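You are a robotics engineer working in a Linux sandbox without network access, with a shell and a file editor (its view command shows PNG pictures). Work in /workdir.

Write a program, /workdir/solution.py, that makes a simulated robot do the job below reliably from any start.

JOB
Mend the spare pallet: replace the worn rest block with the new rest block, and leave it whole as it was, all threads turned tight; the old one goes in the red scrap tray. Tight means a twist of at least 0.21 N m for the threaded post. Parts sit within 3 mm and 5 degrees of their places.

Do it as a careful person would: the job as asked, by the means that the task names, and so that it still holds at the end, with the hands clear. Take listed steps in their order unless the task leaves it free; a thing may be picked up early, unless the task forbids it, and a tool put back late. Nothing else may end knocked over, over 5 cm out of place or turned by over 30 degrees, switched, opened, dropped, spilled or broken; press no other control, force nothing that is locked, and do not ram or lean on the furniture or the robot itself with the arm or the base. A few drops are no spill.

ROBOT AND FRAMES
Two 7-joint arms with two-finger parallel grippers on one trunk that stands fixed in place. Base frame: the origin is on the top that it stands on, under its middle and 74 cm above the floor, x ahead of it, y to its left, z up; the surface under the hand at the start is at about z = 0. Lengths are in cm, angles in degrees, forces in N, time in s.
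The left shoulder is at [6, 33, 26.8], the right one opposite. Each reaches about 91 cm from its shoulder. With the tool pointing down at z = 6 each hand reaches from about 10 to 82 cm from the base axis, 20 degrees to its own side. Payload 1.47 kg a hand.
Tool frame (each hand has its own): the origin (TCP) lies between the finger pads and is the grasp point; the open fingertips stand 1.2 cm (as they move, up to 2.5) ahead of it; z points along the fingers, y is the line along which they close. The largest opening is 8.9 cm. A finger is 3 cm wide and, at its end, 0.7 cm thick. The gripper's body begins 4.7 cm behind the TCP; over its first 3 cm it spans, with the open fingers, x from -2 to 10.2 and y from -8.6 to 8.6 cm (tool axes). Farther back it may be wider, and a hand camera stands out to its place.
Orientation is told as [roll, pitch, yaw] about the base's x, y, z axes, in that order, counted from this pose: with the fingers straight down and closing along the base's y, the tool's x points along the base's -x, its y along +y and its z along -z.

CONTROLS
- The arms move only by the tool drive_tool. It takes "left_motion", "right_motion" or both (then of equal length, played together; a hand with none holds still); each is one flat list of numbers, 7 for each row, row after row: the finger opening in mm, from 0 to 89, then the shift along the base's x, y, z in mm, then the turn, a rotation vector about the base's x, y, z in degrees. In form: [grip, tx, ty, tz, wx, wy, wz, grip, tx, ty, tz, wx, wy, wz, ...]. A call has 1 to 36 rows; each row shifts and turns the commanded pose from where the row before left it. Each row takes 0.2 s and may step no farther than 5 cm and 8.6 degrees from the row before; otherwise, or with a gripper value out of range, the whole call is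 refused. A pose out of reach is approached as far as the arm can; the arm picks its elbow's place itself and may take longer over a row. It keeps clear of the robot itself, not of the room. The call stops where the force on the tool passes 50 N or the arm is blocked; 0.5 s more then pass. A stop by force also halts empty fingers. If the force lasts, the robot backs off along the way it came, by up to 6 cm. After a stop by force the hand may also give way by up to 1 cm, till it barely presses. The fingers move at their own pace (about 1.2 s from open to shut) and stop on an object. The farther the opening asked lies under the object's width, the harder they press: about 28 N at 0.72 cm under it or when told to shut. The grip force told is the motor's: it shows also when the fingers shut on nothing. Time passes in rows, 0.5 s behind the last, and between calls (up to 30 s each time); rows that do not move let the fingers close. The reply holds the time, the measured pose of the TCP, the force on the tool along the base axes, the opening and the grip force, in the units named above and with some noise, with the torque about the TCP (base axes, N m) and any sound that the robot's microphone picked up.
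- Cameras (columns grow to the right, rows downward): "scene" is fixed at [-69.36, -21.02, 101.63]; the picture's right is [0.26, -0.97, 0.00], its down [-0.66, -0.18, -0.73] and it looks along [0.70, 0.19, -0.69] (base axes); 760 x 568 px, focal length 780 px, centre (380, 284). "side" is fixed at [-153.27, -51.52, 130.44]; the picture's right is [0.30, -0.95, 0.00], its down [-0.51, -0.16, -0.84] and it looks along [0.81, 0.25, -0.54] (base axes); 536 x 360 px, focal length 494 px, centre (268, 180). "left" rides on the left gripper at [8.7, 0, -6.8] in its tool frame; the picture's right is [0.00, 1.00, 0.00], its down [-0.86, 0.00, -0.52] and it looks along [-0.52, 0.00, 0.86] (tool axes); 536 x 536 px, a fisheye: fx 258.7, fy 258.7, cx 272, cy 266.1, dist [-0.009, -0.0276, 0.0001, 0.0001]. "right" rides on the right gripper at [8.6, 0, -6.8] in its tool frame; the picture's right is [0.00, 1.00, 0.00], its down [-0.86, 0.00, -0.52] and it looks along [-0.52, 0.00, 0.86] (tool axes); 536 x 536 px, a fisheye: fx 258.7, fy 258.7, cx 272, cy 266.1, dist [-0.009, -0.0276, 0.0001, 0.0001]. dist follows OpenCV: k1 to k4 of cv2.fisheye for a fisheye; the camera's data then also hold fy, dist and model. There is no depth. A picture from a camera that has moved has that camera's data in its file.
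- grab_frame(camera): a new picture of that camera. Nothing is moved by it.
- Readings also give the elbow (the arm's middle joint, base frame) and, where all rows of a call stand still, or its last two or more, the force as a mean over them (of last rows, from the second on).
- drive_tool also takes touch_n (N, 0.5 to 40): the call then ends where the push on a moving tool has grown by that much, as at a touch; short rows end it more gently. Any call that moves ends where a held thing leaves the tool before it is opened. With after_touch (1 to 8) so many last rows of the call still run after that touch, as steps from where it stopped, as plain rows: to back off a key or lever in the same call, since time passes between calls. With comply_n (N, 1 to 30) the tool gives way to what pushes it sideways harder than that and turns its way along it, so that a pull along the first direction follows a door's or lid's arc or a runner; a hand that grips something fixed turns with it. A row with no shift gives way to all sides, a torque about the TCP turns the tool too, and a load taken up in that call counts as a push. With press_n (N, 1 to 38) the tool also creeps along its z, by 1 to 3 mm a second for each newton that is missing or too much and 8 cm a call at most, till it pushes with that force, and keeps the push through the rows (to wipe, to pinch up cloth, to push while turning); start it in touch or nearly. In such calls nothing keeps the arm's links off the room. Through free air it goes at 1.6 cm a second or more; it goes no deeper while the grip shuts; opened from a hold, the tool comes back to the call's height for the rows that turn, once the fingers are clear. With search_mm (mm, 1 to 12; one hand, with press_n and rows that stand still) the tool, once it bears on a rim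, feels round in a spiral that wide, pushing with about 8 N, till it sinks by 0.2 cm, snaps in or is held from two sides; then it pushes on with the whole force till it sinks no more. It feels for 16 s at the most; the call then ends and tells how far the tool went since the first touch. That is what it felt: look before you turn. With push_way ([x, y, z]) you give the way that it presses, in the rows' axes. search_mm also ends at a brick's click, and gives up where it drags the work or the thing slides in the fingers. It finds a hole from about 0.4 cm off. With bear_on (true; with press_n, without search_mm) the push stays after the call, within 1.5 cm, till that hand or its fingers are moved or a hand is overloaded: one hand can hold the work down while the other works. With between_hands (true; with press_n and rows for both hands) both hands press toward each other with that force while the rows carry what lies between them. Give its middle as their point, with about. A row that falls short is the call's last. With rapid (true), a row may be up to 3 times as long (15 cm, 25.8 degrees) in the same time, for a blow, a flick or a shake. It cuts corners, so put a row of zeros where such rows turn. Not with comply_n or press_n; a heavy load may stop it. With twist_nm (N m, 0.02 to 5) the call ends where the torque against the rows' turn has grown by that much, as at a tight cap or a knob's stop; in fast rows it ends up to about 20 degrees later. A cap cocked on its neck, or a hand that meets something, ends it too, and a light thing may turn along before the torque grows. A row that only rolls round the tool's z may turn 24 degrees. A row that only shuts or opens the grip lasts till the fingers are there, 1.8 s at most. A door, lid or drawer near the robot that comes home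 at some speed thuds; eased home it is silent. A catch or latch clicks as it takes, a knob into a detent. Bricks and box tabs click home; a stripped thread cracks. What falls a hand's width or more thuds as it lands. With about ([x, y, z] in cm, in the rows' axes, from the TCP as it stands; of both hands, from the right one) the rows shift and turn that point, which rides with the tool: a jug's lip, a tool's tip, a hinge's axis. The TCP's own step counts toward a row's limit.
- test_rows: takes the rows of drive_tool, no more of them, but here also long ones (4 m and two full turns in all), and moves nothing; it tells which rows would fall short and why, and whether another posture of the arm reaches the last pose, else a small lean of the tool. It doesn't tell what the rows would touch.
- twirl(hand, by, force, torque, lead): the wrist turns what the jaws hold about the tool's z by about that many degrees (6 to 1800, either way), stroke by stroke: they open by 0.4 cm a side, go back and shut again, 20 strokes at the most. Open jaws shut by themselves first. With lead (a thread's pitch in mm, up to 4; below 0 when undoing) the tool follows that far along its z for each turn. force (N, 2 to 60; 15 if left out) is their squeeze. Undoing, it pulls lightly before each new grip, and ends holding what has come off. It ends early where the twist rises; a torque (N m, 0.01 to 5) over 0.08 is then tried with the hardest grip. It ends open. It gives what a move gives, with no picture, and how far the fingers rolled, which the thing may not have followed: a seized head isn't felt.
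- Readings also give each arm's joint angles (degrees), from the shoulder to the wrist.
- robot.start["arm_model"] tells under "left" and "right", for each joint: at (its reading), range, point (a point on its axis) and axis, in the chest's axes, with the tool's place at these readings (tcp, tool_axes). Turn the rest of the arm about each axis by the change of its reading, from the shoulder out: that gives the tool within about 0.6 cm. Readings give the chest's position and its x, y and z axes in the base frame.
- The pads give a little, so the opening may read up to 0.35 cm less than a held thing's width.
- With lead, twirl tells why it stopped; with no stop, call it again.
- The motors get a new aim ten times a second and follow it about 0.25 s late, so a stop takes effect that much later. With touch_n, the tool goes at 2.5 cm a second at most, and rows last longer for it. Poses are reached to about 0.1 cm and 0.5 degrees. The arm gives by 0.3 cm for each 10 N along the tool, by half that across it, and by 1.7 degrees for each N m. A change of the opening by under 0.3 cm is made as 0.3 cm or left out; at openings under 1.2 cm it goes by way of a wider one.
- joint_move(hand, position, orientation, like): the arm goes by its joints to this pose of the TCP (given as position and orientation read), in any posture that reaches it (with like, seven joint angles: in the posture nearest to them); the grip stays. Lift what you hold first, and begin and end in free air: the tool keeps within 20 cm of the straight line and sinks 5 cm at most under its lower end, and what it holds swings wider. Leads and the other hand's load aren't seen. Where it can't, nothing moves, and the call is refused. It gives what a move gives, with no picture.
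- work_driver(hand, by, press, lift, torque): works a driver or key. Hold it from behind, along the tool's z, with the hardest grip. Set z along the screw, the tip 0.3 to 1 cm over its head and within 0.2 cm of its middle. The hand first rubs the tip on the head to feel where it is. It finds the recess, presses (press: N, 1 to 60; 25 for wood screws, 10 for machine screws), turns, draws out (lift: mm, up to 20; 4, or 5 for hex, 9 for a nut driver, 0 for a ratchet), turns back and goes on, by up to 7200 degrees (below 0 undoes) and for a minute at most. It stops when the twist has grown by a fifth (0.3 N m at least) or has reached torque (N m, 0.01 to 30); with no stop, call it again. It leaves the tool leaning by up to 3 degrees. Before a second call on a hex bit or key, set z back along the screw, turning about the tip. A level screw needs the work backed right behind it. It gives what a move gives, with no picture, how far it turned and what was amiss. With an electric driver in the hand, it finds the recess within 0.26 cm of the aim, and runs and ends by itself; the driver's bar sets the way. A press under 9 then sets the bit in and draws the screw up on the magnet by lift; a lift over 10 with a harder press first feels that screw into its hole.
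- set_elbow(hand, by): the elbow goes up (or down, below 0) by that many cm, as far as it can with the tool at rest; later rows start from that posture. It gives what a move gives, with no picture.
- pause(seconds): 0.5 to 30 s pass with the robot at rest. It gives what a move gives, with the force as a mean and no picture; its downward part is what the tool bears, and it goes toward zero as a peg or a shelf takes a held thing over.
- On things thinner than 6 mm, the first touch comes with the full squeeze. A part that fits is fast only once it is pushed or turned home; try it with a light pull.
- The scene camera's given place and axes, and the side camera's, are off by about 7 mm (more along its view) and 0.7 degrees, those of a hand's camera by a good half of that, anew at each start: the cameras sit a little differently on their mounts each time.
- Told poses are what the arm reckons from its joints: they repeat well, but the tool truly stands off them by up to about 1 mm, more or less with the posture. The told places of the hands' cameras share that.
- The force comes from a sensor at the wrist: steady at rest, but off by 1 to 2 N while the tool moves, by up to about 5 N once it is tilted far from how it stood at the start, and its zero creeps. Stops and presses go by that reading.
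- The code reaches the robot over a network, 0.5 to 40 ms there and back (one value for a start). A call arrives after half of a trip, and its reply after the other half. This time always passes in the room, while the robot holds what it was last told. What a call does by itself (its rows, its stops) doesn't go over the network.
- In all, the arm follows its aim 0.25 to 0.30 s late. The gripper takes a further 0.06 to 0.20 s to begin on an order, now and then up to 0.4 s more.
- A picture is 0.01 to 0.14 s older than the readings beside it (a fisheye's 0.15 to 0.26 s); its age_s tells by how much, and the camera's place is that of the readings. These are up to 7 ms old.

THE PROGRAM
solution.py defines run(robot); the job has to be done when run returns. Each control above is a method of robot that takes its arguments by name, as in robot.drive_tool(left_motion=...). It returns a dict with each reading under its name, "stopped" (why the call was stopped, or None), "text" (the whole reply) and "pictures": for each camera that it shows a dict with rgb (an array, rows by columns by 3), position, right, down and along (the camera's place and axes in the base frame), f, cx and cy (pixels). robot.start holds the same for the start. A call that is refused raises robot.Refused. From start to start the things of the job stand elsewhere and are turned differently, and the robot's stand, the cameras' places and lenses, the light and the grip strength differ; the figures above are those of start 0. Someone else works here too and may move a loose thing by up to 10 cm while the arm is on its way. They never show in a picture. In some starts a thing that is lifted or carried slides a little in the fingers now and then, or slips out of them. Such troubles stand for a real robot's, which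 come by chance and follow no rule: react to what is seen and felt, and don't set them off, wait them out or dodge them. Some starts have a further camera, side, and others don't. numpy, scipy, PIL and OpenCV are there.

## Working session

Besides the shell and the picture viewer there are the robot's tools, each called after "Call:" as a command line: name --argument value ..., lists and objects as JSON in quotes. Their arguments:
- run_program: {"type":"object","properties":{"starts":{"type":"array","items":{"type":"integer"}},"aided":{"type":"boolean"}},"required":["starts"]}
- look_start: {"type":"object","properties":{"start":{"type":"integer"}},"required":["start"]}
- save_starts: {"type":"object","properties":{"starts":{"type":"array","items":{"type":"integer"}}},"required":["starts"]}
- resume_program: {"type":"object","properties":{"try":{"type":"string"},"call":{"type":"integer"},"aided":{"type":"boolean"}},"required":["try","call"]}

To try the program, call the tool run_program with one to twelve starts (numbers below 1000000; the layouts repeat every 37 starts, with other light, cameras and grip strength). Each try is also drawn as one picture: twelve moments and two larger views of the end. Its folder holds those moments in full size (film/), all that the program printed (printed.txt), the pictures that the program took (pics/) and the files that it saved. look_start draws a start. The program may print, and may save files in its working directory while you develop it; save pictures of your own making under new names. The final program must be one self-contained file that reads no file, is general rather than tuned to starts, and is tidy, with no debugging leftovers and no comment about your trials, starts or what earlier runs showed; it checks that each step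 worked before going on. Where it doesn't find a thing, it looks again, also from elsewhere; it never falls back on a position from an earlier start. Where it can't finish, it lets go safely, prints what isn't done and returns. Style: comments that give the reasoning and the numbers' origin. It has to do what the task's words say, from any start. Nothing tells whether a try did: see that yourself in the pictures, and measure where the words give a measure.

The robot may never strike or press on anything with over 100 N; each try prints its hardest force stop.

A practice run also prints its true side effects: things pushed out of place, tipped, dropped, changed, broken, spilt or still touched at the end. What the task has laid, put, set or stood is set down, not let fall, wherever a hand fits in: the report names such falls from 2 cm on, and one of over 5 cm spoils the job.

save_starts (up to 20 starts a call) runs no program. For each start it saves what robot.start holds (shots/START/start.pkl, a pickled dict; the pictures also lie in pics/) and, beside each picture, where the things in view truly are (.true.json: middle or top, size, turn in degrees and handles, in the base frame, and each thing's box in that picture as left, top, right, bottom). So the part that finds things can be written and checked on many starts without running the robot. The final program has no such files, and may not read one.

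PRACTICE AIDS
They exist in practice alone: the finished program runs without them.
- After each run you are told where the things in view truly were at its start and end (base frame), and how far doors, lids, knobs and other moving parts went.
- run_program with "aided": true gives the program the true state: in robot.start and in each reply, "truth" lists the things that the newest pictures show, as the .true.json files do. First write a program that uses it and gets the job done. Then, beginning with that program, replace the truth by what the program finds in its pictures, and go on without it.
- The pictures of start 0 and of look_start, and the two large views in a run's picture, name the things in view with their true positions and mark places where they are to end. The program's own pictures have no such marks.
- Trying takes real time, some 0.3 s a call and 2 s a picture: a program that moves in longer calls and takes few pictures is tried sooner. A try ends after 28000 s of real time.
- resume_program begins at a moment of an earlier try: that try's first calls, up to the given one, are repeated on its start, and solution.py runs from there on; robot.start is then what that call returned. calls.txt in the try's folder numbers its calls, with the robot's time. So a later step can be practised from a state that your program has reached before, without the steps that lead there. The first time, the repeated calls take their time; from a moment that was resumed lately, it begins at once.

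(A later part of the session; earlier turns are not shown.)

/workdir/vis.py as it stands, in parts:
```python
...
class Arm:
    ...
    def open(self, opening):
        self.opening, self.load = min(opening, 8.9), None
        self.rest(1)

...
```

View /workdir/v/s305.png

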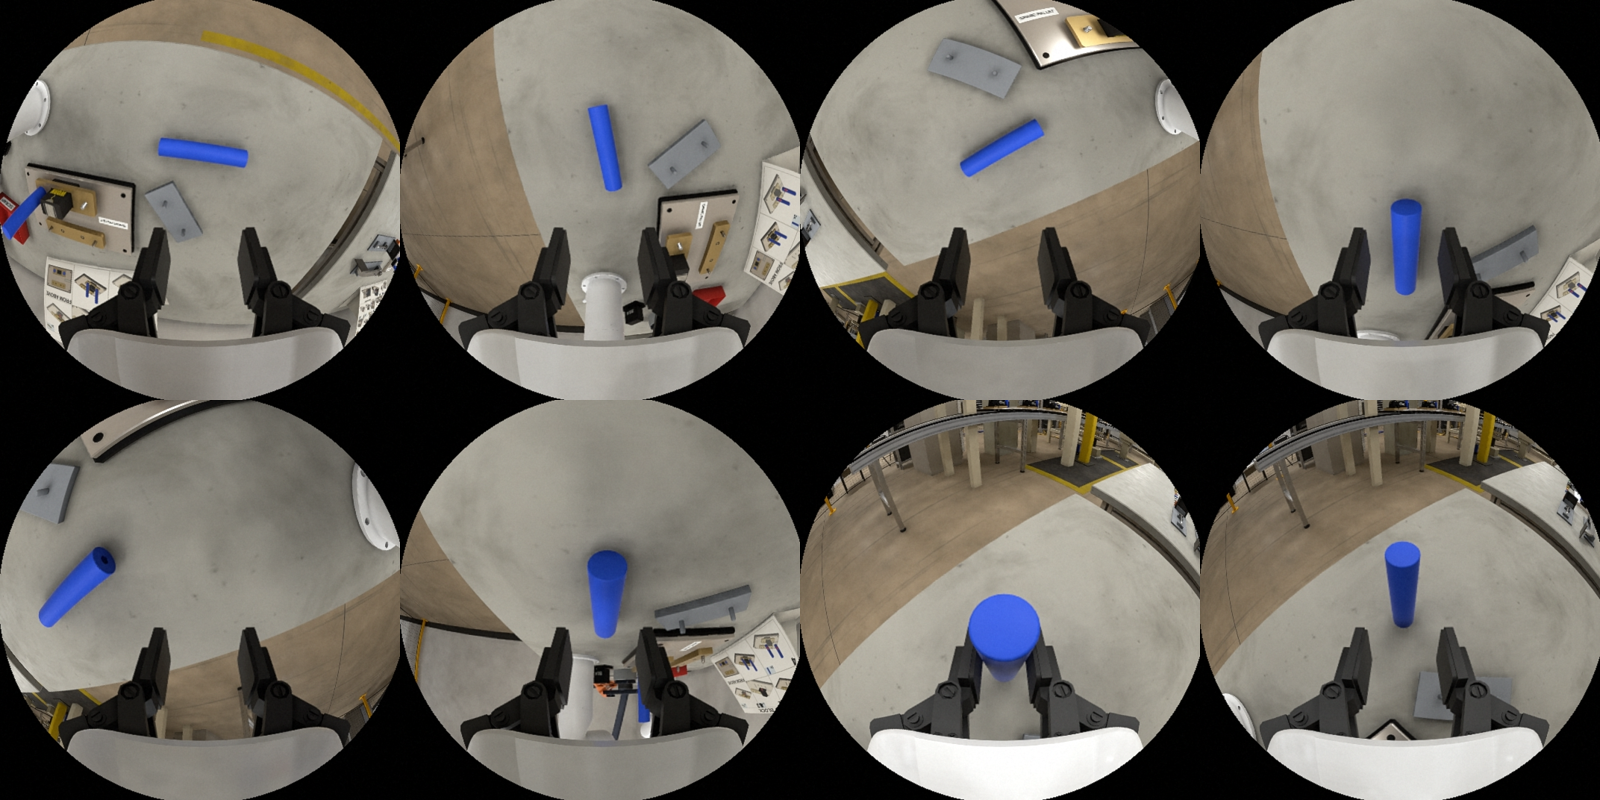

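Call:
run_program --starts '[308,309,310,311,312,313,314,315,316,317,318,319]' --aided false

```text
start 308: the program ran to its end; ended at 699 s after 466 calls; force stops 0; side effects: none; picture: runs/059_start308/film.png
truly, at the start (base frame, cm): new rest block middle [7.9, 19.1, 3.3], turned -44.0 degrees; keeper plate middle [27.0, 29.6, 4.1], turned -135.0 degrees; threaded post middle [31.3, 33.8, 11.5], turned -135.0 degrees; threaded post middle [22.8, 25.3, 11.5], turned -135.0 degrees; worn rest block middle [27.0, 29.6, 5.7], turned -135.0 degrees; red scrap tray top [15.9, 5.1, 0.4], turned -127.0 degrees; post stand middle [40.2, 51.0, 1.5], turned -122.0 degrees; spare pallet middle [30.7, 25.8, 3.0], turned -135.0 degrees
truly, at the end (base frame, cm): new rest block middle [27.0, 29.6, 5.7], turned 45.0 degrees; keeper plate middle [26.9, 29.5, 4.1], turned -135.0 degrees; threaded post middle [31.2, 33.8, 11.4], turned -123.0 degrees; threaded post middle [22.7, 25.3, 11.4], turned -162.0 degrees; worn rest block middle [16.0, 5.2, 3.7], turned 143.0 degrees; red scrap tray top [15.9, 5.1, 0.4], turned -127.0 degrees; spare pallet middle [30.7, 25.8, 3.0], turned -135.0 degrees; leaflet middle [52.9, 14.1, 13.3], turned -144.0 degrees; post stand middle [40.2, 51.0, 1.5], turned -122.0 degrees; scrap tray middle [15.9, 5.1, 2.5], turned -127.0 degrees
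The pallet is mended.

start 309: the program ran to its end; ended at 697 s after 451 calls; force stops 0; side effects: none; picture: runs/059_start309/film.png
truly, at the start (base frame, cm): new rest block middle [36.9, -50.3, 3.3], turned -36.0 degrees; keeper plate middle [27.0, -29.6, 4.1], turned -45.0 degrees; threaded post middle [22.8, -25.3, 11.5], turned -45.0 degrees; threaded post middle [31.3, -33.8, 11.5], turned -45.0 degrees; worn rest block middle [27.0, -29.6, 5.7], turned -45.0 degrees; red scrap tray top [59.1, -46.5, 0.4], turned -21.0 degrees; scrap tray middle [59.1, -46.5, 2.5], turned -21.0 degrees; leaflet middle [53.1, 0.4, 13.3], turned -42.0 degrees; spare pallet middle [30.7, -25.8, 3.0], turned -45.0 degrees
truly, at the end (base frame, cm): new rest block middle [27.0, -29.5, 5.7], turned -45.0 degrees; keeper plate middle [27.1, -29.6, 4.1], turned -45.0 degrees; threaded post middle [22.8, -25.3, 11.4], turned -99.0 degrees; threaded post middle [31.2, -33.8, 11.4], turned -140.0 degrees; worn rest block middle [59.0, -46.5, 3.7], turned -21.0 degrees; red scrap tray top [59.1, -46.5, 0.4], turned -21.0 degrees; spare pallet middle [30.7, -25.8, 3.0], turned -45.0 degrees; post stand middle [8.1, -9.6, 1.5], turned -28.0 degrees; leaflet middle [53.1, 0.4, 13.3], turned -42.0 degrees; scrap tray middle [59.1, -46.5, 2.5], turned -21.0 degrees
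The pallet is mended.

start 310: the program ran to its end; ended at 695 s after 442 calls; force stops 0; side effects: none; picture: runs/059_start310/film.png
truly, at the start (base frame, cm): new rest block middle [23.0, -41.1, 3.3], turned 41.0 degrees; keeper plate middle [27.0, -29.6, 4.1], turned -45.0 degrees; threaded post middle [22.8, -25.3, 11.5], turned -45.0 degrees; threaded post middle [31.3, -33.8, 11.5], turned -45.0 degrees; worn rest block middle [27.0, -29.6, 5.7], turned -45.0 degrees; red scrap tray top [56.2, -45.8, 0.4], turned -77.0 degrees; leaflet middle [45.3, 1.0, 13.3], turned -25.0 degrees; spare pallet middle [30.7, -25.8, 3.0], turned -45.0 degrees; scrap tray middle [56.2, -45.8, 2.5], turned -77.0 degrees
truly, at the end (base frame, cm): new rest block middle [27.0, -29.6, 5.7], turned -45.0 degrees; keeper plate middle [27.1, -29.6, 4.1], turned -45.0 degrees; threaded post middle [22.7, -25.3, 11.4], turned -97.0 degrees; threaded post middle [31.2, -33.8, 11.4], turned -142.0 degrees; worn rest block middle [56.0, -45.8, 3.7], turned -18.0 degrees; red scrap tray top [56.2, -45.8, 0.4], turned -77.0 degrees; spare pallet middle [30.7, -25.8, 3.0], turned -45.0 degrees; post stand middle [8.5, -13.7, 1.5], turned -80.0 degrees; leaflet middle [45.3, 1.0, 13.3], turned -25.0 degrees; scrap tray middle [56.2, -45.8, 2.5], turned -77.0 degrees
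The pallet is mended.

start 311: the program ran to its end; ended at 667 s after 447 calls; force stops 0; side effects: none; picture: runs/059_start311/film.png
truly, at the start (base frame, cm): new rest block middle [11.0, 4.5, 3.3], turned 48.0 degrees; keeper plate middle [27.0, 22.5, 4.1], turned -135.0 degrees; threaded post middle [31.3, 26.7, 11.5], turned -135.0 degrees; threaded post middle [22.8, 18.2, 11.5], turned -135.0 degrees; worn rest block middle [27.0, 22.5, 5.7], turned -135.0 degrees; red scrap tray top [14.7, -11.5, 0.4], turned -137.0 degrees; post stand middle [53.3, 30.6, 1.5], turned -119.0 degrees; spare pallet middle [30.7, 18.8, 3.0], turned -135.0 degrees; leaflet middle [51.0, -4.3, 13.3], turned -139.0 degrees; scrap tray middle [14.7, -11.5, 2.5], turned -137.0 degrees
truly, at the end (base frame, cm): new rest block middle [27.0, 22.5, 5.7], turned 45.0 degrees; keeper plate middle [27.0, 22.5, 4.1], turned -135.0 degrees; threaded post middle [31.3, 26.8, 11.4], turned -139.0 degrees; threaded post middle [22.8, 18.3, 11.4], turned -179.0 degrees; worn rest block middle [14.7, -11.7, 3.7], turned 134.0 degrees; red scrap tray top [14.7, -11.5, 0.4], turned -137.0 degrees; spare pallet middle [30.7, 18.8, 3.0], turned -135.0 degrees; post stand middle [53.3, 30.6, 1.5], turned -119.0 degrees; leaflet middle [51.0, -4.3, 13.3], turned -139.0 degrees; scrap tray middle [14.7, -11.5, 2.5], turned -137.0 degrees
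The pallet is mended.

start 312: the program ran to its end; ended at 709 s after 449 calls; force stops 0; side effects: none; picture: runs/059_start312/film.png
truly, at the start (base frame, cm): new rest block middle [25.2, -41.3, 3.3], turned 127.0 degrees; keeper plate middle [27.0, -29.6, 4.1], turned -45.0 degrees; threaded post middle [22.8, -25.3, 11.5], turned -45.0 degrees; threaded post middle [31.3, -33.8, 11.5], turned -45.0 degrees; worn rest block middle [27.0, -29.6, 5.7], turned -45.0 degrees; red scrap tray top [53.3, -52.1, 0.4], turned -56.0 degrees; leaflet middle [45.1, -7.0, 13.3], turned -47.0 degrees; scrap tray middle [53.3, -52.1, 2.5], turned -56.0 degrees; spare pallet middle [30.7, -25.8, 3.0], turned -45.0 degrees; post stand middle [12.4, -5.5, 1.5], turned -65.0 degrees
truly, at the end (base frame, cm): new rest block middle [26.9, -29.5, 5.7], turned 135.0 degrees; keeper plate middle [26.9, -29.4, 4.1], turned -45.0 degrees; threaded post middle [22.7, -25.2, 11.4], turned -99.0 degrees; threaded post middle [31.2, -33.8, 11.4], turned -144.0 degrees; worn rest block middle [53.3, -52.2, 3.7], turned 34.0 degrees; red scrap tray top [53.3, -52.1, 0.4], turned -56.0 degrees; spare pallet middle [30.6, -25.8, 3.0], turned -45.0 degrees; leaflet middle [45.1, -7.0, 13.3], turned -47.0 degrees; post stand middle [12.4, -5.5, 1.5], turned -65.0 degrees; scrap tray middle [53.3, -52.1, 2.5], turned -56.0 degrees
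The pallet is mended.

start 313: the program ran to its end; ended at 699 s after 455 calls; force stops 0; side effects: none; picture: runs/059_start313/film.png
truly, at the start (base frame, cm): new rest block middle [7.9, 12.4, 3.3], turned 85.0 degrees; keeper plate middle [27.0, 29.6, 4.1], turned -135.0 degrees; threaded post middle [31.3, 33.8, 11.5], turned -135.0 degrees; threaded post middle [22.8, 25.3, 11.5], turned -135.0 degrees; worn rest block middle [27.0, 29.6, 5.7], turned -135.0 degrees; red scrap tray top [19.5, -5.5, 0.4], turned -156.0 degrees; spare pallet middle [30.7, 25.8, 3.0], turned -135.0 degrees; post stand middle [50.6, 42.3, 1.5], turned -118.0 degrees
truly, at the end (base frame, cm): new rest block middle [27.0, 29.6, 5.7], turned -135.0 degrees; keeper plate middle [27.0, 29.6, 4.1], turned -135.0 degrees; threaded post middle [31.2, 33.8, 11.4], turned -121.0 degrees; threaded post middle [22.7, 25.3, 11.4], turned -164.0 degrees; worn rest block middle [19.4, -5.8, 3.7], turned 115.0 degrees; red scrap tray top [19.5, -5.5, 0.4], turned -156.0 degrees; spare pallet middle [30.7, 25.8, 3.0], turned -135.0 degrees; leaflet middle [53.7, 10.0, 13.3], turned -126.0 degrees; post stand middle [50.6, 42.3, 1.5], turned -118.0 degrees; scrap tray middle [19.5, -5.5, 2.5], turned -156.0 degrees
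The pallet is mended.

start 314: the program ran to its end; ended at 722 s after 468 calls; force stops 0; side effects: none; picture: runs/059_start314/film.png
truly, at the start (base frame, cm): new rest block middle [3.9, 10.9, 3.3], turned -8.0 degrees; keeper plate middle [27.0, 22.5, 4.1], turned -135.0 degrees; threaded post middle [31.3, 26.7, 11.5], turned -135.0 degrees; threaded post middle [22.8, 18.2, 11.5], turned -135.0 degrees; worn rest block middle [27.0, 22.5, 5.7], turned -135.0 degrees; red scrap tray top [13.4, -8.9, 0.4], turned -158.0 degrees; post stand middle [42.9, 39.3, 1.5], turned -120.0 degrees
truly, at the end (base frame, cm): new rest block middle [27.0, 22.5, 5.7], turned 45.0 degrees; keeper plate middle [27.1, 22.5, 4.1], turned -135.0 degrees; threaded post middle [31.3, 26.7, 11.4], turned -141.0 degrees; threaded post middle [22.8, 18.3, 11.4], turned -178.0 degrees; worn rest block middle [13.7, -9.0, 3.7], turned 142.0 degrees; red scrap tray top [13.4, -8.9, 0.4], turned -158.0 degrees; spare pallet middle [30.7, 18.8, 3.0], turned -135.0 degrees; post stand middle [42.9, 39.3, 1.5], turned -120.0 degrees; leaflet middle [59.8, 1.1, 13.3], turned -136.0 degrees; scrap tray middle [13.4, -8.9, 2.5], turned -158.0 degrees
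Trouble to put the keeper plate back: something is in the fingers' way.
The pallet is mended.

start 315: the program ran to its end; ended at 747 s after 468 calls; force stops 1, the hardest at 50 N; side effects: none; picture: runs/059_start315/film.png
truly, at the start (base frame, cm): new rest block middle [37.7, -52.2, 3.3], turned -25.0 degrees; keeper plate middle [27.0, -29.6, 4.1], turned -45.0 degrees; threaded post middle [22.8, -25.3, 11.5], turned -45.0 degrees; threaded post middle [31.3, -33.8, 11.5], turned -45.0 degrees; worn rest block middle [27.0, -29.6, 5.7], turned -45.0 degrees; red scrap tray top [54.4, -48.3, 0.4], turned -45.0 degrees; leaflet middle [54.4, 1.7, 13.3], turned -45.0 degrees; scrap tray middle [54.4, -48.3, 2.5], turned -45.0 degrees; spare pallet middle [30.7, -25.8, 3.0], turned -45.0 degrees; post stand middle [20.6, -5.2, 1.5], turned -52.0 degrees
truly, at the end (base frame, cm): new rest block middle [26.7, -29.9, 5.7], turned -44.0 degrees; keeper plate middle [26.8, -29.9, 4.1], turned -44.0 degrees; threaded post middle [22.4, -25.8, 11.4], turned -68.0 degrees; threaded post middle [31.0, -34.1, 11.4], turned -142.0 degrees; worn rest block middle [54.5, -48.3, 3.7], turned -105.0 degrees; red scrap tray top [54.4, -48.3, 0.4], turned -45.0 degrees; spare pallet middle [30.3, -26.1, 3.0], turned -44.0 degrees; post stand middle [20.6, -5.2, 1.5], turned -52.0 degrees; scrap tray middle [54.4, -48.3, 2.5], turned -45.0 degrees; leaflet middle [54.4, 1.7, 13.3], turned -45.0 degrees
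Trouble to put the keeper plate back: it slipped out of the fingers.
The pallet is mended.

start 316: the program ran to its end; ended at 713 s after 441 calls; force stops 0; side effects: none; picture: runs/059_start316/film.png
truly, at the start (base frame, cm): new rest block middle [21.9, -47.7, 3.3], turned -143.0 degrees; keeper plate middle [27.0, -29.6, 4.1], turned -45.0 degrees; threaded post middle [22.8, -25.3, 11.5], turned -45.0 degrees; threaded post middle [31.3, -33.8, 11.5], turned -45.0 degrees; worn rest block middle [27.0, -29.6, 5.7], turned -45.0 degrees; red scrap tray top [60.4, -40.9, 0.4], turned -82.0 degrees; leaflet middle [45.4, -1.3, 13.3], turned -28.0 degrees; spare pallet middle [30.7, -25.8, 3.0], turned -45.0 degrees; scrap tray middle [60.4, -40.9, 2.5], turned -82.0 degrees
truly, at the end (base frame, cm): new rest block middle [27.0, -29.6, 5.7], turned -45.0 degrees; keeper plate middle [27.0, -29.6, 4.1], turned -45.0 degrees; threaded post middle [22.8, -25.3, 11.4], turned -97.0 degrees; threaded post middle [31.3, -33.8, 11.4], turned -142.0 degrees; worn rest block middle [60.3, -40.9, 3.7], turned -22.0 degrees; red scrap tray top [60.4, -40.9, 0.4], turned -82.0 degrees; spare pallet middle [30.7, -25.9, 3.0], turned -45.0 degrees; post stand middle [8.4, -13.7, 1.5], turned -63.0 degrees; leaflet middle [45.4, -1.3, 13.3], turned -28.0 degrees; scrap tray middle [60.4, -40.9, 2.5], turned -82.0 degrees
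The pallet is mended.

start 317: the program ran to its end; ended at 718 s after 477 calls; force stops 0; side effects: none; picture: runs/059_start317/film.png
truly, at the start (base frame, cm): new rest block middle [1.6, 11.4, 3.3], turned -48.0 degrees; keeper plate middle [27.0, 29.6, 4.1], turned -135.0 degrees; threaded post middle [31.3, 33.8, 11.5], turned -135.0 degrees; threaded post middle [22.8, 25.3, 11.5], turned -135.0 degrees; worn rest block middle [27.0, 29.6, 5.7], turned -135.0 degrees; red scrap tray top [13.8, 6.0, 0.4], turned -137.0 degrees; post stand middle [52.0, 37.3, 1.5], turned -109.0 degrees; spare pallet middle [30.7, 25.8, 3.0], turned -135.0 degrees
truly, at the end (base frame, cm): new rest block middle [27.0, 29.6, 5.7], turned -135.0 degrees; keeper plate middle [27.0, 29.6, 4.1], turned -135.0 degrees; threaded post middle [31.2, 33.8, 11.4], turned -124.0 degrees; threaded post middle [22.7, 25.3, 11.4], turned -165.0 degrees; worn rest block middle [13.7, 6.0, 3.7], turned 164.0 degrees; red scrap tray top [13.8, 6.0, 0.4], turned -137.0 degrees; spare pallet middle [30.7, 25.9, 3.0], turned -135.0 degrees; post stand middle [52.0, 37.3, 1.5], turned -109.0 degrees; scrap tray middle [13.8, 6.0, 2.5], turned -137.0 degrees; leaflet middle [51.8, 1.6, 13.3], turned -147.0 degrees
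The pallet is mended.

start 318: the program ran to its end; ended at 748 s after 491 calls; force stops 0; side effects: none; picture: runs/059_start318/film.png
truly, at the start (base frame, cm): new rest block middle [9.0, 14.6, 3.3], turned -37.0 degrees; keeper plate middle [27.0, 29.6, 4.1], turned -135.0 degrees; threaded post middle [31.3, 33.8, 11.5], turned -135.0 degrees; threaded post middle [22.8, 25.3, 11.5], turned -135.0 degrees; worn rest block middle [27.0, 29.6, 5.7], turned -135.0 degrees; red scrap tray top [22.1, -2.2, 0.4], turned -153.0 degrees; post stand middle [42.6, 49.3, 1.5], turned -150.0 degrees
truly, at the end (base frame, cm): new rest block middle [27.0, 29.6, 5.7], turned 45.0 degrees; keeper plate middle [26.9, 29.6, 4.1], turned -135.0 degrees; threaded post middle [31.3, 33.8, 11.4], turned -122.0 degrees; threaded post middle [22.8, 25.3, 11.4], turned -165.0 degrees; worn rest block middle [22.2, -2.4, 3.7], turned 118.0 degrees; red scrap tray top [22.1, -2.2, 0.4], turned -153.0 degrees; spare pallet middle [30.7, 25.8, 3.0], turned -135.0 degrees; post stand middle [42.6, 49.3, 1.5], turned -150.0 degrees; leaflet middle [60.1, 11.8, 13.3], turned -119.0 degrees; scrap tray middle [22.1, -2.2, 2.5], turned -153.0 degrees
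Trouble to put the new block on: it is not where it was.
The pallet is mended.

start 319: the program ran to its end; ended at 828 s after 538 calls; force stops 0; side effects: none; picture: runs/059_start319/film.png
truly, at the start (base frame, cm): new rest block middle [3.9, 17.4, 3.3], turned 94.0 degrees; keeper plate middle [19.9, 15.4, 4.1], turned -135.0 degrees; threaded post middle [24.2, 19.7, 11.5], turned -135.0 degrees; threaded post middle [15.7, 11.2, 11.5], turned -135.0 degrees; worn rest block middle [19.9, 15.4, 5.7], turned -135.0 degrees; red scrap tray top [7.4, -14.5, 0.4], turned -138.0 degrees; leaflet middle [48.8, -13.0, 13.3], turned -128.0 degrees; spare pallet middle [23.7, 11.7, 3.0], turned -135.0 degrees; post stand middle [38.0, 32.7, 1.5], turned -119.0 degrees
truly, at the end (base frame, cm): new rest block middle [20.0, 15.4, 5.7], turned -135.0 degrees; keeper plate middle [19.9, 15.4, 4.1], turned -135.0 degrees; threaded post middle [24.2, 19.7, 11.4], turned -130.0 degrees; threaded post middle [15.7, 11.2, 11.4], turned -158.0 degrees; worn rest block middle [7.4, -14.7, 3.7], turned 133.0 degrees; red scrap tray top [7.4, -14.5, 0.4], turned -138.0 degrees; spare pallet middle [23.7, 11.7, 3.0], turned -135.0 degrees; post stand middle [38.0, 32.7, 1.5], turned -119.0 degrees; leaflet middle [48.8, -13.0, 13.3], turned -128.0 degrees; scrap tray middle [7.4, -14.5, 2.5], turned -138.0 degrees
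Trouble to take post 2 off: it slipped out of the fingers.
Trouble to put the keeper plate back: it slipped out of the fingers.
The pallet is mended.
```

View /workdir/runs/059_start315/film.png

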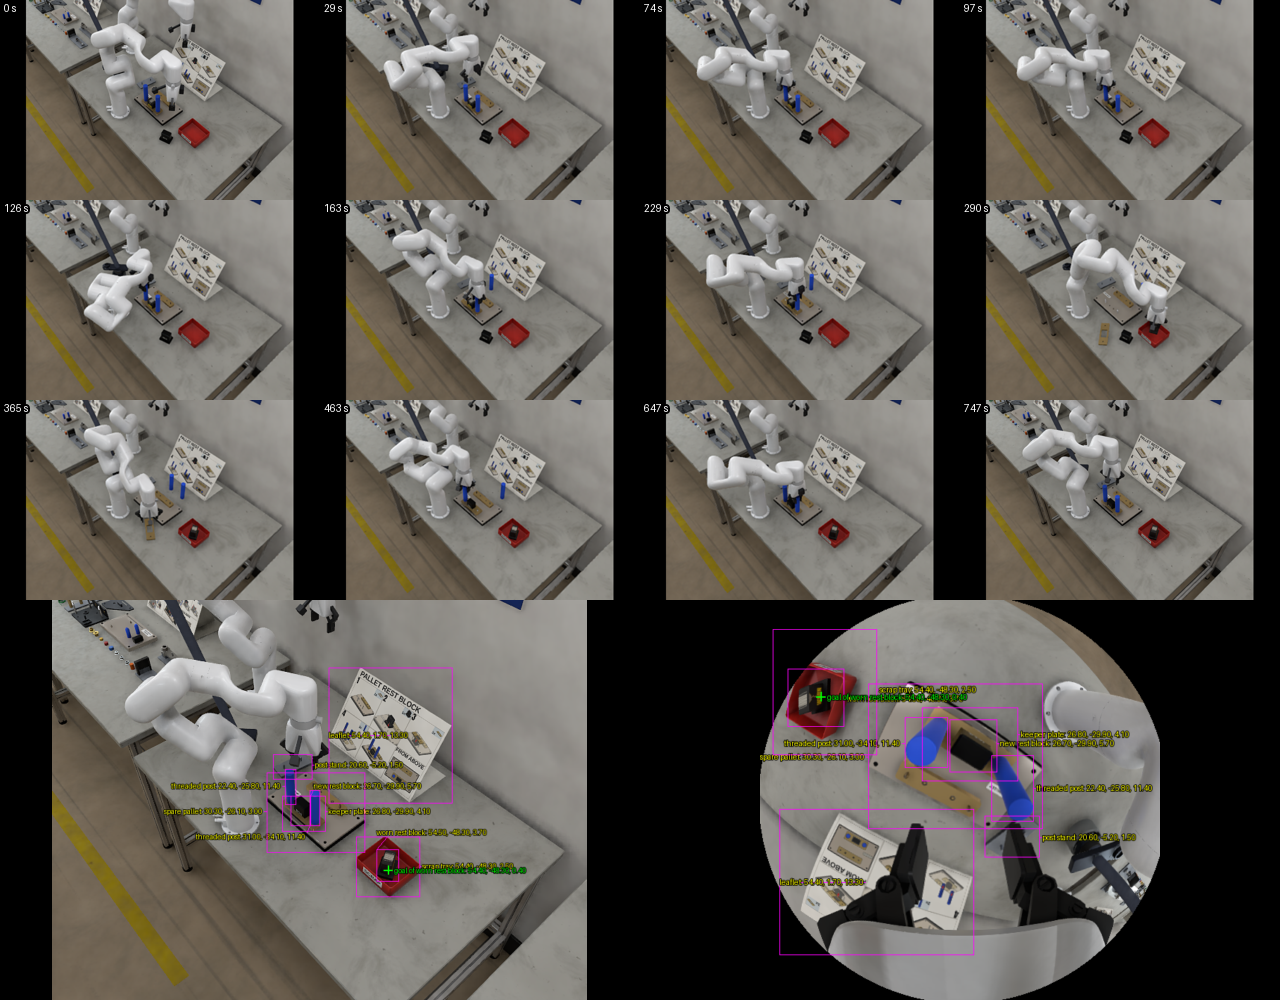

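```bash
cd /workdir; ls runs/059_start315/pics | grep png | tr '\n' ' '; echo; grep -v "drive_tool$" runs/059_start315/calls.txt | sed -n 60,140p | cut -c1-160 | tr '\n' ';'; echo; sed -n 315,520p src/e_job.py
```

```text
000_left.png 000_right.png 000_scene.png 000_side.png 012_right.png 015_right.png 019_right.png 023_right.png 027_right.png 036_right.png 040_right.png 041_right.png 095_right.png 100_right.png 107_right.png 111_right.png 112_right.png 162_right.png 168_right.png 174_right.png 177_right.png 183_right.png 189_right.png 195_right.png 198_right.png 205_right.png 210_right.png 216_right.png 220_right.png 225_right.png 234_right.png 240_right.png 243_right.png 254_right.png 257_right.png 261_right.png 268_right.png 271_right.png 277_right.png 287_right.png 293_right.png 296_right.png 304_right.png 344_right.png 352_right.png 356_right.png 361_right.png 402_right.png 407_right.png 410_right.png 440_right.png 445_right.png 448_right.png 479_right.png 484_right.png 487_right.png 504_right.png 509_right.png 512_right.png 516_right.png 
204 328.3 s test_rows;206 330.9 s grab_frame;209 335.5 s grab_frame;212 338.7 s test_rows;216 344.4 s test_rows;217 344.4 s test_rows;219 347.2 s grab_frame;220 347.3 s test_rows;222 351.0 s grab_frame;223 351.1 s test_rows;225 356.3 s set_elbow;226 356.3 s grab_frame;227 357.9 s test_rows;228 357.9 s test_rows;230 359.4 s test_rows;232 364.5 s grab_frame;235 369.3 s grab_frame;238 372.6 s test_rows;240 377.8 s set_elbow;241 377.9 s grab_frame;250 393.5 s grab_frame;251 394.1 s test_rows;252 394.1 s test_rows;254 395.4 s test_rows;256 398.1 s grab_frame;259 401.9 s grab_frame;262 405.6 s test_rows;265 415.8 s set_elbow;266 415.9 s grab_frame;303 502.1 s grab_frame;305 504.5 s test_rows;306 504.6 s test_rows;308 506.6 s set_elbow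;309 506.7 s test_rows;311 512.5 s grab_frame;314 516.5 s grab_frame;317 519.7 s test_rows;319 526.3 s grab_frame;357 614.3 s grab_frame;360 616.5 s test_rows;362 622.3 s grab_frame;365 626.3 s grab_frame;394 661.8 s grab_frame;397 664.0 s test_rows;399 666.2 s grab_frame;402 670.2 s grab_frame;432 706.7 s grab_frame;435 708.9 s test_rows;437 710.7 s grab_frame;440 714.7 s grab_frame;456 732.3 s grab_frame;458 733.8 s test_rows;460 737.9 s set_elbow;461 737.9 s grab_frame;462 738.0 s test_rows;464 741.8 s grab_frame;465 741.9 s test_rows;467 747.0 s set_elbow;468 747.0 s grab_frame;
            pallet = None if pallet is None else fit_pallet(pallet, views)
        # Smaller differences are within what a single view can tell.
        if pallet is not None and (gap(pallet, self.pallet) > 0.25 or norm(turn_between(pallet, self.pallet)) > 1.2):
            for part in self.parts:
                if part.in_hand is None and self.on_pallet(part):
                    part.pose = pallet @ inverse(self.pallet) @ part.pose
            self.pallet = pallet

    def check_tray(self, views):
        """Follow the tray: it is light, and what falls or is dragged beside it may push it."""
        pose = fit(TRAY, self.tray.pose, self.screened(views, self.tray), FLAT, 1.5)
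        if match(TRAY, pose, views) > 0.6:
            self.tray.pose = pose
        else:
            self.locate(self.tray, views, self.tray.middle, 18)

    def confirm(self, part, view, window=1.0):
        """Check that a part lies about where it is thought to, and correct that."""
        pose = fit(part.shape, part.pose, self.screened([view], part), FLAT, window)
        # Moved along its length, the keeper still fits on its long sides, but better elsewhere.
        slides = np.arange(-10, 10.1, 0.5)[:, None] * pose[:3, 0] * (part.shape is KEEPER)
        scores = match(part.shape, pose, [view], 4, slides)       # glare can eat 3 pixels of an edge
        if scores[len(slides) // 2] < max(0.5, scores.max() - 0.12):
            part.lost = True
            raise Trouble("it is not where it was")
        moved, part.pose = gap(pose, part.pose), pose
        return moved

    def on_pallet(self, part):
        """Whether a part is at its place, or for a post at least on its stud."""
        offset = placed(inverse(self.pallet @ part.home), part.pose[:3, 3])
        return (norm(offset[:2]) < 0.5 and -0.5 < offset[2] < (0.8 if part.shape is POST else 0.35)
                and tilt(part.pose) < (3 if offset[2] > 0.35 else 6))

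    def in_tray(self, part):
        """Whether a part's middle is well inside the walls, and it is down on the floor."""
        pose = inverse(self.tray.pose) @ part.pose
        return ((np.abs(placed(pose, part.shape.middle)[:2]) < TRAY.size[:2] / 2 - 1.5).all()
                and placed(pose, part.shape.vertices)[:, 2].min() < 1.0)

    # ------------------------------------------------------------ planning

    def spots(self, part, lying=False):
        """Poses on bare table to put a part aside in, each with its cost."""
        taken = Room(self.boxes(part)).heights > 0
        free = ndimage.distance_transform_edt(self.bare & ~taken) * Room.STEP
        points = square(self.pallet[:3, 3], 34, 1.0, [0]).reshape(-1, 3)
        reach = norm(points - self.arm.shoulder)
        cost = 0.3 * norm(points - part.middle * [1, 1, 0]) + 2 * np.maximum(24 - reach, 0) + np.maximum(reach - 55, 0)
        # A standing post is taller than the hand's camera passes when it works
        # low, and that sweeps 10.4 cm round the TCP.
        shunned = [(post.middle, 14 if part.shape is not POST else 9) for post in self.posts
                   if post is not part and not self.on_pallet(post)]
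        shunned += [(other.middle, 22) for other in self.parts if other is not part and tilt(other.pose) > 1]
        if part.shape is POST:
            shunned += [(self.pallet[:3, 3], 15), (self.new.middle, 15), (self.tray.middle, 15), (self.reserved, 14)]
        for point, distance in shunned:
            cost += 2 * np.maximum(distance - norm((points - point)[:, :2]), 0)
        yaws = [0] if part.shape is POST and not lying else np.arange(0, 180, 15)
        way_up = np.eye(4)
        if lying:         # along x, with the same side on top as now; a block on its head goes on its end
            along = turn(UP, -bearing(part.pose[:3, 2])) @ part.pose[:3, :3]
            along = turn(Y, (90 if part.shape is POST else 100) - tilt(part.pose)) @ along
            way_up = resting(part.shape, turn(Y, 100) if tilt(part.pose) > 140 else along)
        half = np.ptp(placed(way_up, part.shape.vertices), axis=0) / 2
        spine = np.linspace(half[1] - half[0], half[0] - half[1], 5)[:, None]
        slack = np.array([Room.at(free, points[:, None] + spine * heading(yaw)).min(1) for yaw in yaws]) - half[1]
        wanted = 12 if lying else 6       # a leaning hand needs more room
        cost = cost + 1.2 * np.maximum(wanted - slack, 0) + 20 * np.maximum(2 - slack, 0)
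        found = []
        for _ in range(9 if lying else 5):
            way, index = np.unravel_index(np.argmin(cost), cost.shape)
            found.append((level(points[index], yaws[way]) @ way_up, cost[way, index]))
            cost[:, norm(points - points[index]) < 4] = np.inf
        return found

    def routes(self, room, start, goal, points, loaded):
        """Ways for the hand (with its points) from pose to pose over whatever is
        in between, the lowest and shortest first. They differ in which of swinging,
        reaching out and twisting comes first. A load goes just over things, so that
        it cannot fall far; the empty hand goes higher."""
        first, last = self.arm.polar(start), self.arm.polar(goal)
        # Twisting pushes the elbow out of line, so it should wait till after the upright.
        early_twist = self.arm.passes_upright(start, goal) * min(abs(last[3] - first[3]) / 5, 10)
        found = []
        for way, out, twist in itertools.product((0.5, 0, 1), repeat=3):
            poses = self.arm.swing(first, first + (last - first) * [way, out, 0.5, twist, 0.5, 0.5], last)
            hands = np.array([placed(pose, points) for pose in poses])
            rises = room.rise(hands, 2)
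            beside = rises > 22           # too high to go over, so it has to go close by
            rises = np.where(beside, room.rise(hands, 0), rises) + (1.0 if loaded else 2.5)
            own = np.array([pose[2, 3] for pose in poses])
            heights = own + np.clip(ndimage.maximum_filter1d(rises, 3), 0, 22)
            # No dips between two humps.
            heights = np.minimum(np.maximum.accumulate(heights), np.maximum.accumulate(heights[::-1])[::-1])
            if not loaded:
                away = np.array([min(gap(pose, start), gap(pose, goal)) for pose in poses])
                heights = np.maximum(heights, np.minimum(own + away, 18))
            cost = heights.max() + heights.mean() + 0.2 * len(poses) + 10 * beside.mean() + 100 * (rises.max() > 25)
            cost += early_twist * ((out, twist) != (1, 0))
            found.append((cost, [shifted(pose, UP * rise) for pose, rise in zip(poses, heights - own)] + [goal]))
        return [route for _, route in sorted(found, key=lambda pair: pair[0])]

    def grips(self, part, room):
        """The ways to take hold of a part as it lies."""
        if part.in_hand is not None:
            part.grip.tool, part.grip.righting = inverse(part.in_hand), np.eye(4)
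            return [part.grip]
        if part.shape is POST and self.on_pallet(part):
            return [Grip(POST)]
        closings = {POST: across(part.pose) + np.array([0, 180]) if part.lying else range(0, 360, 30),
                    BLOCK: (90, 270, 0, 180), KEEPER: (90, 270)}[part.shape]
        leans = (125, 140, 155) if tilt(part.pose) > 140 else (45, 60, 75, 90) if part.lying else (0, 12, 24, 36)
        leans = sorted({lean * side for lean in leans for side in (1, -1)}, key=abs)
        shifts = {POST: (0, 2, -2, 4, -4, -6) if part.lying else (0,), BLOCK: (0,), KEEPER: (0, 4.5, -4.5)}[part.shape]
        grips = [Grip(part.shape, *way) for way in itertools.product(closings, leans, shifts)]
        if part.shape is KEEPER:
            grips += [RailGrip(*way) for way in itertools.product(closings, leans[:5], (1, -1), (0, 15, -15))]
        if part.shape is BLOCK and 70 < tilt(part.pose) < 110:
            down = bearing(-part.pose[2, :2])
            grips += [EndGrip(down + lean, side) for lean in (0, 15, -15, 30, -30) for side in (1, -1)]
        return [grip for grip in grips if grip.keep_off(room, part.pose)]

    def awkward(self, room, tool, opening):
        """A cost for a pose of the hand; from 100 on it will not do."""
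        twist, lean = self.arm.polar(tool)[3], 180 - tilt(tool)
        wrist = tool[:3, 3] - 25 * tool[:3, 2]
        own, other = (norm((wrist - arm.shoulder)[:2]) for arm in (self.arm, self.idle))
        # With the wrist near its shoulder the arm is folded up, and the elbow dives
        # toward the table: by 30 cm over the next 2 cm, and sooner as the fingers point outward.
        outward = max(tool[:3, 2] @ unit((tool[:3, 3] - self.arm.shoulder) * [1, 1, 0]), 0)
        folded = max(19 + 18 * outward - own, 0)
        return (room.tightness(placed(tool, hand_points(opening)))
                + 2 * (twist / 90) ** 2 + 0.2 * max(abs(twist) - MAX_TWIST, 0) + 100 * (abs(twist) > MAX_TWIST + 25)
                + 0.1 * lean + 2 * (lean / 45) ** 2 + 0.8 * max(30 - other, 0)
                + 0.8 * folded + min(folded, 3) ** 2 + 100 * (folded > 12))

    def backs_out(self, room, tool, opening):
        """Whether the hand has room to come in and to draw back along its fingers."""
        hand = hand_points(opening)
        return all(room.rise(placed(tool @ frame(-UP * back), hand), 0) <= 0 for back in (3, 6, 9))

    def turned_goals(self, room, part, goals):
        """The goals, given as (pose, cost), in all turns that serve as well."""
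        any_way_round = tilt(goals[0][0]) < 1 if part.shape is POST else part.lying
        found = []
        for (goal, cost), spin in itertools.product(goals, range(0, 360, 30 if any_way_round else 180)):
            goal = spun(goal, turn(UP, spin), placed(goal, part.shape.middle))
            if part is self.keeper and spin and goal[2, 3] > DECK:
                cost += 8         # it fits both ways round, but goes back as it was if it can
            if tilt(goal) > 40:   # what is laid down must then be within the hand's reach from its top
                grips = [Grip(part.shape, across(goal) + way, lean) for way in (0, 180) for lean in (45, -45)]
                later = min([self.awkward(room, goal @ grip.tool, grip.opening)
                             for grip in grips if grip.keep_off(room, goal)], default=100)
                if later >= 100:
                    continue
                cost += later
            found.append((goal, cost))
        return found

    def choose(self, part, goals):
        """The easiest grip and goal that have room and are in reach, or None."""
        room, options = self.room(part), []
        goals = self.turned_goals(room, part, goals)
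        for grip in self.grips(part, room):
            start = grip.on(part.pose)
            if part.shape is POST and self.on_pallet(part):
                start = self.arm.upright(start[:3, 3])
            cost = grip.cost + self.awkward(room, start, grip.opening)
            # What went wrong once is likely to do so again, unless the grip is another.
            cost += sum(max(10 - norm(turn_between(start, pose)) / 3 - gap(start, pose), 0) for pose in self.failed)
            for goal, extra in goals if cost < 100 else ():
                end = goal @ grip.tool
                swing = abs(self.arm.polar(end)[3] - self.arm.polar(start)[3])
                ending = self.awkward(room, end, grip.opening)
                if ending < 100:
                    options.append((cost + extra + ending + swing / 60, grip, start, end))
        options.sort(key=lambda option: option[0])
        hand, ways_in, failures = hand_points(self.arm.opening), {}, 0
        for _, grip, start, end in options:
            if not (self.backs_out(room, start, grip.opening) and self.backs_out(room, end, grip.opening)):
                continue
            if grip not in ways_in:
                routes = self.routes(self.room(), self.arm.aim, start @ frame(-UP * 9), hand, False)
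                ways_in[grip] = next((route + [start] for route in routes[:3]
                                      if self.arm.reaches(route + [start])), None)
            if ways_in[grip] is None:
                continue
            load = np.vstack([hand, placed(inverse(grip.tool), shape_points(part.shape))])
            routes = self.routes(room, start, end, load, True)
            way_out = [end @ frame(-UP * 9), shifted(end @ frame(-UP * 9), UP * 8)]
            if any(self.arm.reaches(ways_in[grip], route, way_out) for route in routes[:3]):
                return grip, end @ inverse(grip.tool)
            failures += 1
            if failures > 20:
                break
        return None

    def plan(self, part, goals):
        """A grip and a goal. If there are none, room is made for the next try."""
        choice = self.choose(part, goals)
        if not choice and part.in_hand is None:       # it may be only the way from here that is barred
            with suppress(Trouble):
                self.travel(self.arm.upright(self.arm.shoulder + X * 28 + UP * 32))
            choice = self.choose(part, goals)
        if choice:
```

```bash
cd /workdir && python3 -c "
from PIL import Image, ImageDraw
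n=['234','240','243','254','257','261','268','271','277','287','293','296','304','344','352','356']
W=Image.new('RGB',(4*400,4*400))
for i,k in enumerate(n):
    im=Image.open(f'runs/059_start315/pics/{k}_right.png').resize((400,400)); ImageDraw.Draw(im).text((5,5),k,fill=(255,255,0))
    W.paste(im,((i%4)*400,(i//4)*400))
W.save('v/s315.png')"; sed -n 205,304p runs/059_start315/calls.txt | tr '\n' ';'; echo; sed -n 520,700p src/e_job.py
```

```text
205 330.9 s drive_tool;206 330.9 s grab_frame;207 331.7 s drive_tool;208 335.5 s drive_tool;209 335.5 s grab_frame;210 337.3 s drive_tool;211 338.7 s drive_tool;212 338.7 s test_rows;213 340.4 s drive_tool;214 341.2 s drive_tool;215 344.3 s drive_tool;216 344.4 s test_rows;217 344.4 s test_rows;218 347.2 s drive_tool;219 347.2 s grab_frame;220 347.3 s test_rows;221 351.0 s drive_tool;222 351.0 s grab_frame;223 351.1 s test_rows;224 354.9 s drive_tool;225 356.3 s set_elbow;226 356.3 s grab_frame;227 357.9 s test_rows;228 357.9 s test_rows;229 359.3 s drive_tool;230 359.4 s test_rows;231 364.5 s drive_tool;232 364.5 s grab_frame;233 365.4 s drive_tool;234 369.3 s drive_tool;235 369.3 s grab_frame;236 371.1 s drive_tool;237 372.5 s drive_tool;238 372.6 s test_rows;239 376.5 s drive_tool;240 377.8 s set_elbow;241 377.9 s grab_frame;242 378.8 s drive_tool;243 379.9 s drive_tool;244 381.5 s drive_tool;245 383.0 s drive_tool;246 384.5 s drive_tool;247 390.1 s drive_tool;248 391.3 s drive_tool;249 393.5 s drive_tool;250 393.5 s grab_frame;251 394.1 s test_rows;252 394.1 s test_rows;253 395.3 s drive_tool;254 395.4 s test_rows;255 398.1 s drive_tool;256 398.1 s grab_frame;257 398.9 s drive_tool;258 401.9 s drive_tool;259 401.9 s grab_frame;260 404.1 s drive_tool;261 405.5 s drive_tool;262 405.6 s test_rows;263 413.3 s drive_tool;264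 414.5 s drive_tool;265 415.8 s set_elbow;266 415.9 s grab_frame;267 416.9 s drive_tool;268 418.0 s drive_tool;269 419.6 s drive_tool;270 421.0 s drive_tool;271 438.6 s drive_tool;272 441.5 s drive_tool;273 443.1 s drive_tool;274 446.1 s drive_tool;275 446.8 s drive_tool;276 448.0 s drive_tool;277 449.5 s drive_tool;278 451.1 s drive_tool;279 452.0 s drive_tool;280 453.4 s drive_tool;281 455.1 s drive_tool;282 456.3 s drive_tool;283 459.8 s drive_tool;284 461.0 s drive_tool;285 462.6 s drive_tool;286 466.1 s drive_tool;287 467.9 s drive_tool;288 470.9 s drive_tool;289 472.1 s drive_tool;290 475.6 s drive_tool;291 477.4 s drive_tool;292 480.7 s drive_tool;293 481.9 s drive_tool;294 485.4 s drive_tool;295 487.0 s drive_tool;296 489.9 s drive_tool;297 491.1 s drive_tool;298 494.6 s drive_tool;299 496.4 s drive_tool;300 499.8 s drive_tool;301 501.1 s drive_tool;302 502.1 s drive_tool;303 502.1 s grab_frame;304 503.9 s drive_tool;
        if choice:
            return choice
        if part.in_hand is None and not self.on_pallet(part):
            self.make_room(part)
        raise Trouble("the hand could not get round it")

    def make_room(self, part):
        """Bring a part into the open as it lies, or take away a tall one that stands
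        within the camera's sweep of a fallen one. Failing both, drag it."""
        tall = [other for other in self.posts + [self.new] if other is not part and tilt(part.pose) > 1
                and tilt(other.pose) < 1 and not self.on_pallet(other) and norm(other.middle - part.middle) < 14]
        for thing in [part] + tall:
            choice = self.choose(thing, self.spots(thing, thing.lying))
            if choice:
                self.take(thing, choice[0])
                self.set_down(thing, choice[1])
                return
        self.drag(part)

    # ------------------------------------------------------------ handling

    def find_route(self, goal, part=None):
        """The best route to a pose that the arm can follow, or None."""
        points = hand_points(self.arm.opening)
        if part:
            points = np.vstack([points, placed(part.in_hand, shape_points(part.shape))])
        routes = self.routes(self.room(), self.arm.aim, goal, points, bool(part))
        return next((route for route in routes[:12] if self.arm.reaches(route)), None)

    def travel(self, goal, part=None):
        """Go to a pose. A load goes slowly, so that it stays on its feet if it slips."""
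        if self.arm.passes_upright(self.arm.aim, goal) and not self.arm.flipped():
            self.arm.raise_elbow(3)
        route = self.find_route(goal, part)
        if not route:
            raise Trouble("the arm finds no way there")
        self.arm.follow(route, 1.6 if part else 4)

    def approach(self, part, grip, twist=None):
        """Bring the open fingers round a part, checking it from afar and close up."""
        def tool():
            pose = grip.on(part.pose)
            return pose if twist is None else self.arm.upright(pose[:3, 3], twist)

        def hover():
            return tool() @ frame(-UP * (7 if part.shape is POST else 9))

        self.arm.open(grip.opening)
        self.travel(hover())
        if self.arm.flipped():        # this can only be undone with empty fingers
            self.arm.unwind()
            self.travel(hover())
        view = self.look()
        if self.on_pallet(part):
            self.check_pallet([view])
        if self.on_pallet(part) and part.shape is BLOCK:
            part.pose = self.pallet @ part.home   # the keeper's bed shows it better than its scuffed top
        else:
            self.confirm(part, view)
        self.arm.line(hover() @ frame(UP * 2))
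        if self.arm.line(tool(), step=0.5, rest=2, touch_n=5):
            part.lost = True
            raise Trouble("something is in the fingers' way")
        if part.lying:
            return            # the camera now sees it end on, and the fingers hide its outline
        if self.confirm(part, self.look(), 0.6) > 0.5:
            part.lost = True
            raise Trouble("it has moved")

    def take(self, part, grip):
        """Pick a part up and lift it off whatever it sat on."""
        seated = self.on_pallet(part)
        if seated and part.shape is POST:
            self.unscrew(part, grip)
        else:
            self.failed.append(grip.on(part.pose))
            self.approach(part, grip)
            self.arm.grip(grip.width)
            self.failed.pop()
        part.grip, part.in_hand = grip, inverse(self.arm.pose) @ part.pose @ grip.righting
        if not self.lifts(DECK + RIM[part.shape] + 0.6 - part.pose[2, 3] if seated else 1.5):
            part.in_hand, part.lost = None, True
            raise Trouble("it is stuck")

    def lifts(self, rise):
        """Tells whether what is held comes up freely. The pallet weighs about 28 N
        and is loose: a part that sticks must not lift it."""
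        return not self.arm.line(shifted(self.arm.aim, UP * rise), step=0.5, touch_n=12)

    def sight_load(self, part):
        """See how the part sits in the fingers now: it may have slid or tipped."""
        view, found = self.look(), []
        for slide, free in itertools.product((0, 1.2, 2.4) if part.shape is POST else (0, 1.2), (STANDING, LOOSE)):
            pose = fit(part.shape, self.arm.pose @ part.in_hand @ frame(-UP * slide), [view], free)
            # The more has changed, the better it has to fit to be believed.
            doubt = 0.05 * bool(slide) + (free is LOOSE) * (0.08 if part.shape is POST else 0.2)
            found.append((match(part.shape, pose, [view], 3) - doubt, pose))
        score, pose = max(found, key=lambda pair: pair[0])
        if score > 0.5:
            part.in_hand = inverse(self.arm.pose) @ pose
        return view

    def release(self, part, height):
        """Open the fingers, draw back, and see that the part stays at that height."""
        pose, part.in_hand = self.arm.pose @ part.in_hand, None
        part.pose = pose if tilt(pose) > 40 else level([*pose[:2, 3], height], bearing(pose[:3, 0]))
        self.arm.open(self.arm.load + 1.4)
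        self.arm.line(self.arm.aim @ frame(-UP * 9), step=1.5, rest=2)
        self.confirm(part, self.look())

    def set_down(self, part, goal):
        """Carry the part to the goal and lower it until it stands."""
        self.travel(shifted(goal, UP * 1.5) @ inverse(part.in_hand), part)
        self.sight_load(part)
        self.lower(part, goal)

    def lower(self, part, goal):
        self.arm.line(shifted(goal, UP * 1.5) @ inverse(part.in_hand), step=1.2)
        if not self.arm.line(shifted(self.arm.aim, -UP * 3), step=0.3, touch_n=3):
            raise Trouble("it does not touch down")
        self.release(part, goal[2, 3])

    def fit_on(self, part, goal):
        """Carry the part over its place on the pallet and lower it home, still held."""
        like = inverse(self.pallet @ part.home) @ goal        # which of its like turns
        bottom = DECK + HOME[part.shape] + (THREAD if part.shape is POST else 0)

        def tool(height):
            pose = self.pallet @ part.home @ level([0, 0, 0], bearing(like[:3, 0]))
            return shifted(pose, UP * (height - pose[2, 3])) @ inverse(part.in_hand)

        def proud():
            return (self.arm.pose @ part.in_hand)[2, 3] - bottom

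        rim = DECK + RIM[part.shape]
        self.travel(tool(max(rim + 1.5, 7.5)), part)
        for _ in range(4):
            self.check_pallet([self.sight_load(part)])
            if part.shape is POST and (tilt(part.in_hand) < 177 or norm(part.in_hand[:2, 3]) > 1):
                raise Trouble("it sits too far askew in the fingers to be turned")
            self.arm.settle(tool(rim + 0.5), part.in_hand[:3, 3])
            self.arm.line(shifted(self.arm.aim, -UP * (proud() + 0.6)), step=0.3, touch_n=5)
            # The fits leave under 0.1 cm of play. A part that stops on a rim is felt
            # in; one that is home must not be, as the spiral would drag the pallet.
            for _ in range(2):
                if proud() > 0.4:
                    self.arm.rest(press_n=8, search_mm=4, push_way=[0, 0, -1])
            if proud() < 0.4:
                return
            self.arm.line(shifted(self.arm.aim, UP * (max(rim + 1.5, 7.5) - bottom - proud())), step=0.6, rest=2)
        raise Trouble("it does not go home")

    def drag(self, part):
        """Draw a part 3.5 cm away from what it lies against. Fingertips 1.6 cm apart
        ride on a lying post without letting it roll, and fit in the keeper's window;
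        where its middle is hemmed in, they press on it near an end."""
        room, opening = self.room(part), 1.6
        points = placed(part.pose, shape_points(part.shape))

        def hindrance(way):       # how far things stand up into its path, or it would fall
            path = points + heading(way) * np.array([1, 2, 3.5])[:, None, None]
            drop = points[:, 2].min() - Room.at(room.heights, path[-1].mean(0))
            return (np.clip(Room.at(room.padded[1], path) - path[..., 2], 0, 1).mean()
                    + np.clip(Room.at(room.padded[2], path[-1]) - path[-1, :, 2], 0, 1).mean() + 0.1 * max(drop, 0))

        to_open = unit(self.spots(part, part.lying)[0][0][:3, 3] - part.middle)
        pull = heading(min(range(0, 360, 15), key=lambda way: hindrance(way) - 0.02 * heading(way) @ to_open)) * 3.5
        length = bearing(part.pose[:3, 2 if part.lying else 0])
        top = np.r_[part.middle[:2], points[:, 2].max() + fingertip(opening)]
        poses = [frame(top + heading(length) * along, turn(UP, length + yaw) @ turn(Y, lean) @ DOWN)
                 for along in {POST: (0, 3.5, -3.5), KEEPER: (0, 5.5, -5.5)}.get(part.shape, (0,))
                 for yaw in (0, 180) for lean in (0, 20, -20, 35, -35)]
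        poses.sort(key=lambda pose: self.awkward(room, pose, opening) + 0.3 * norm(pose[:3, 3] - top))
        self.arm.open(opening)
        for tool in poses[:15]:
            route = self.find_route(shifted(tool, UP * 4))
            if route and self.arm.reaches(route, [shifted(tool, -UP), shifted(tool, pull - UP)]):
                break
        else:
            raise Trouble("the arm finds no way there")
        self.travel(shifted(tool, UP * 4))
```

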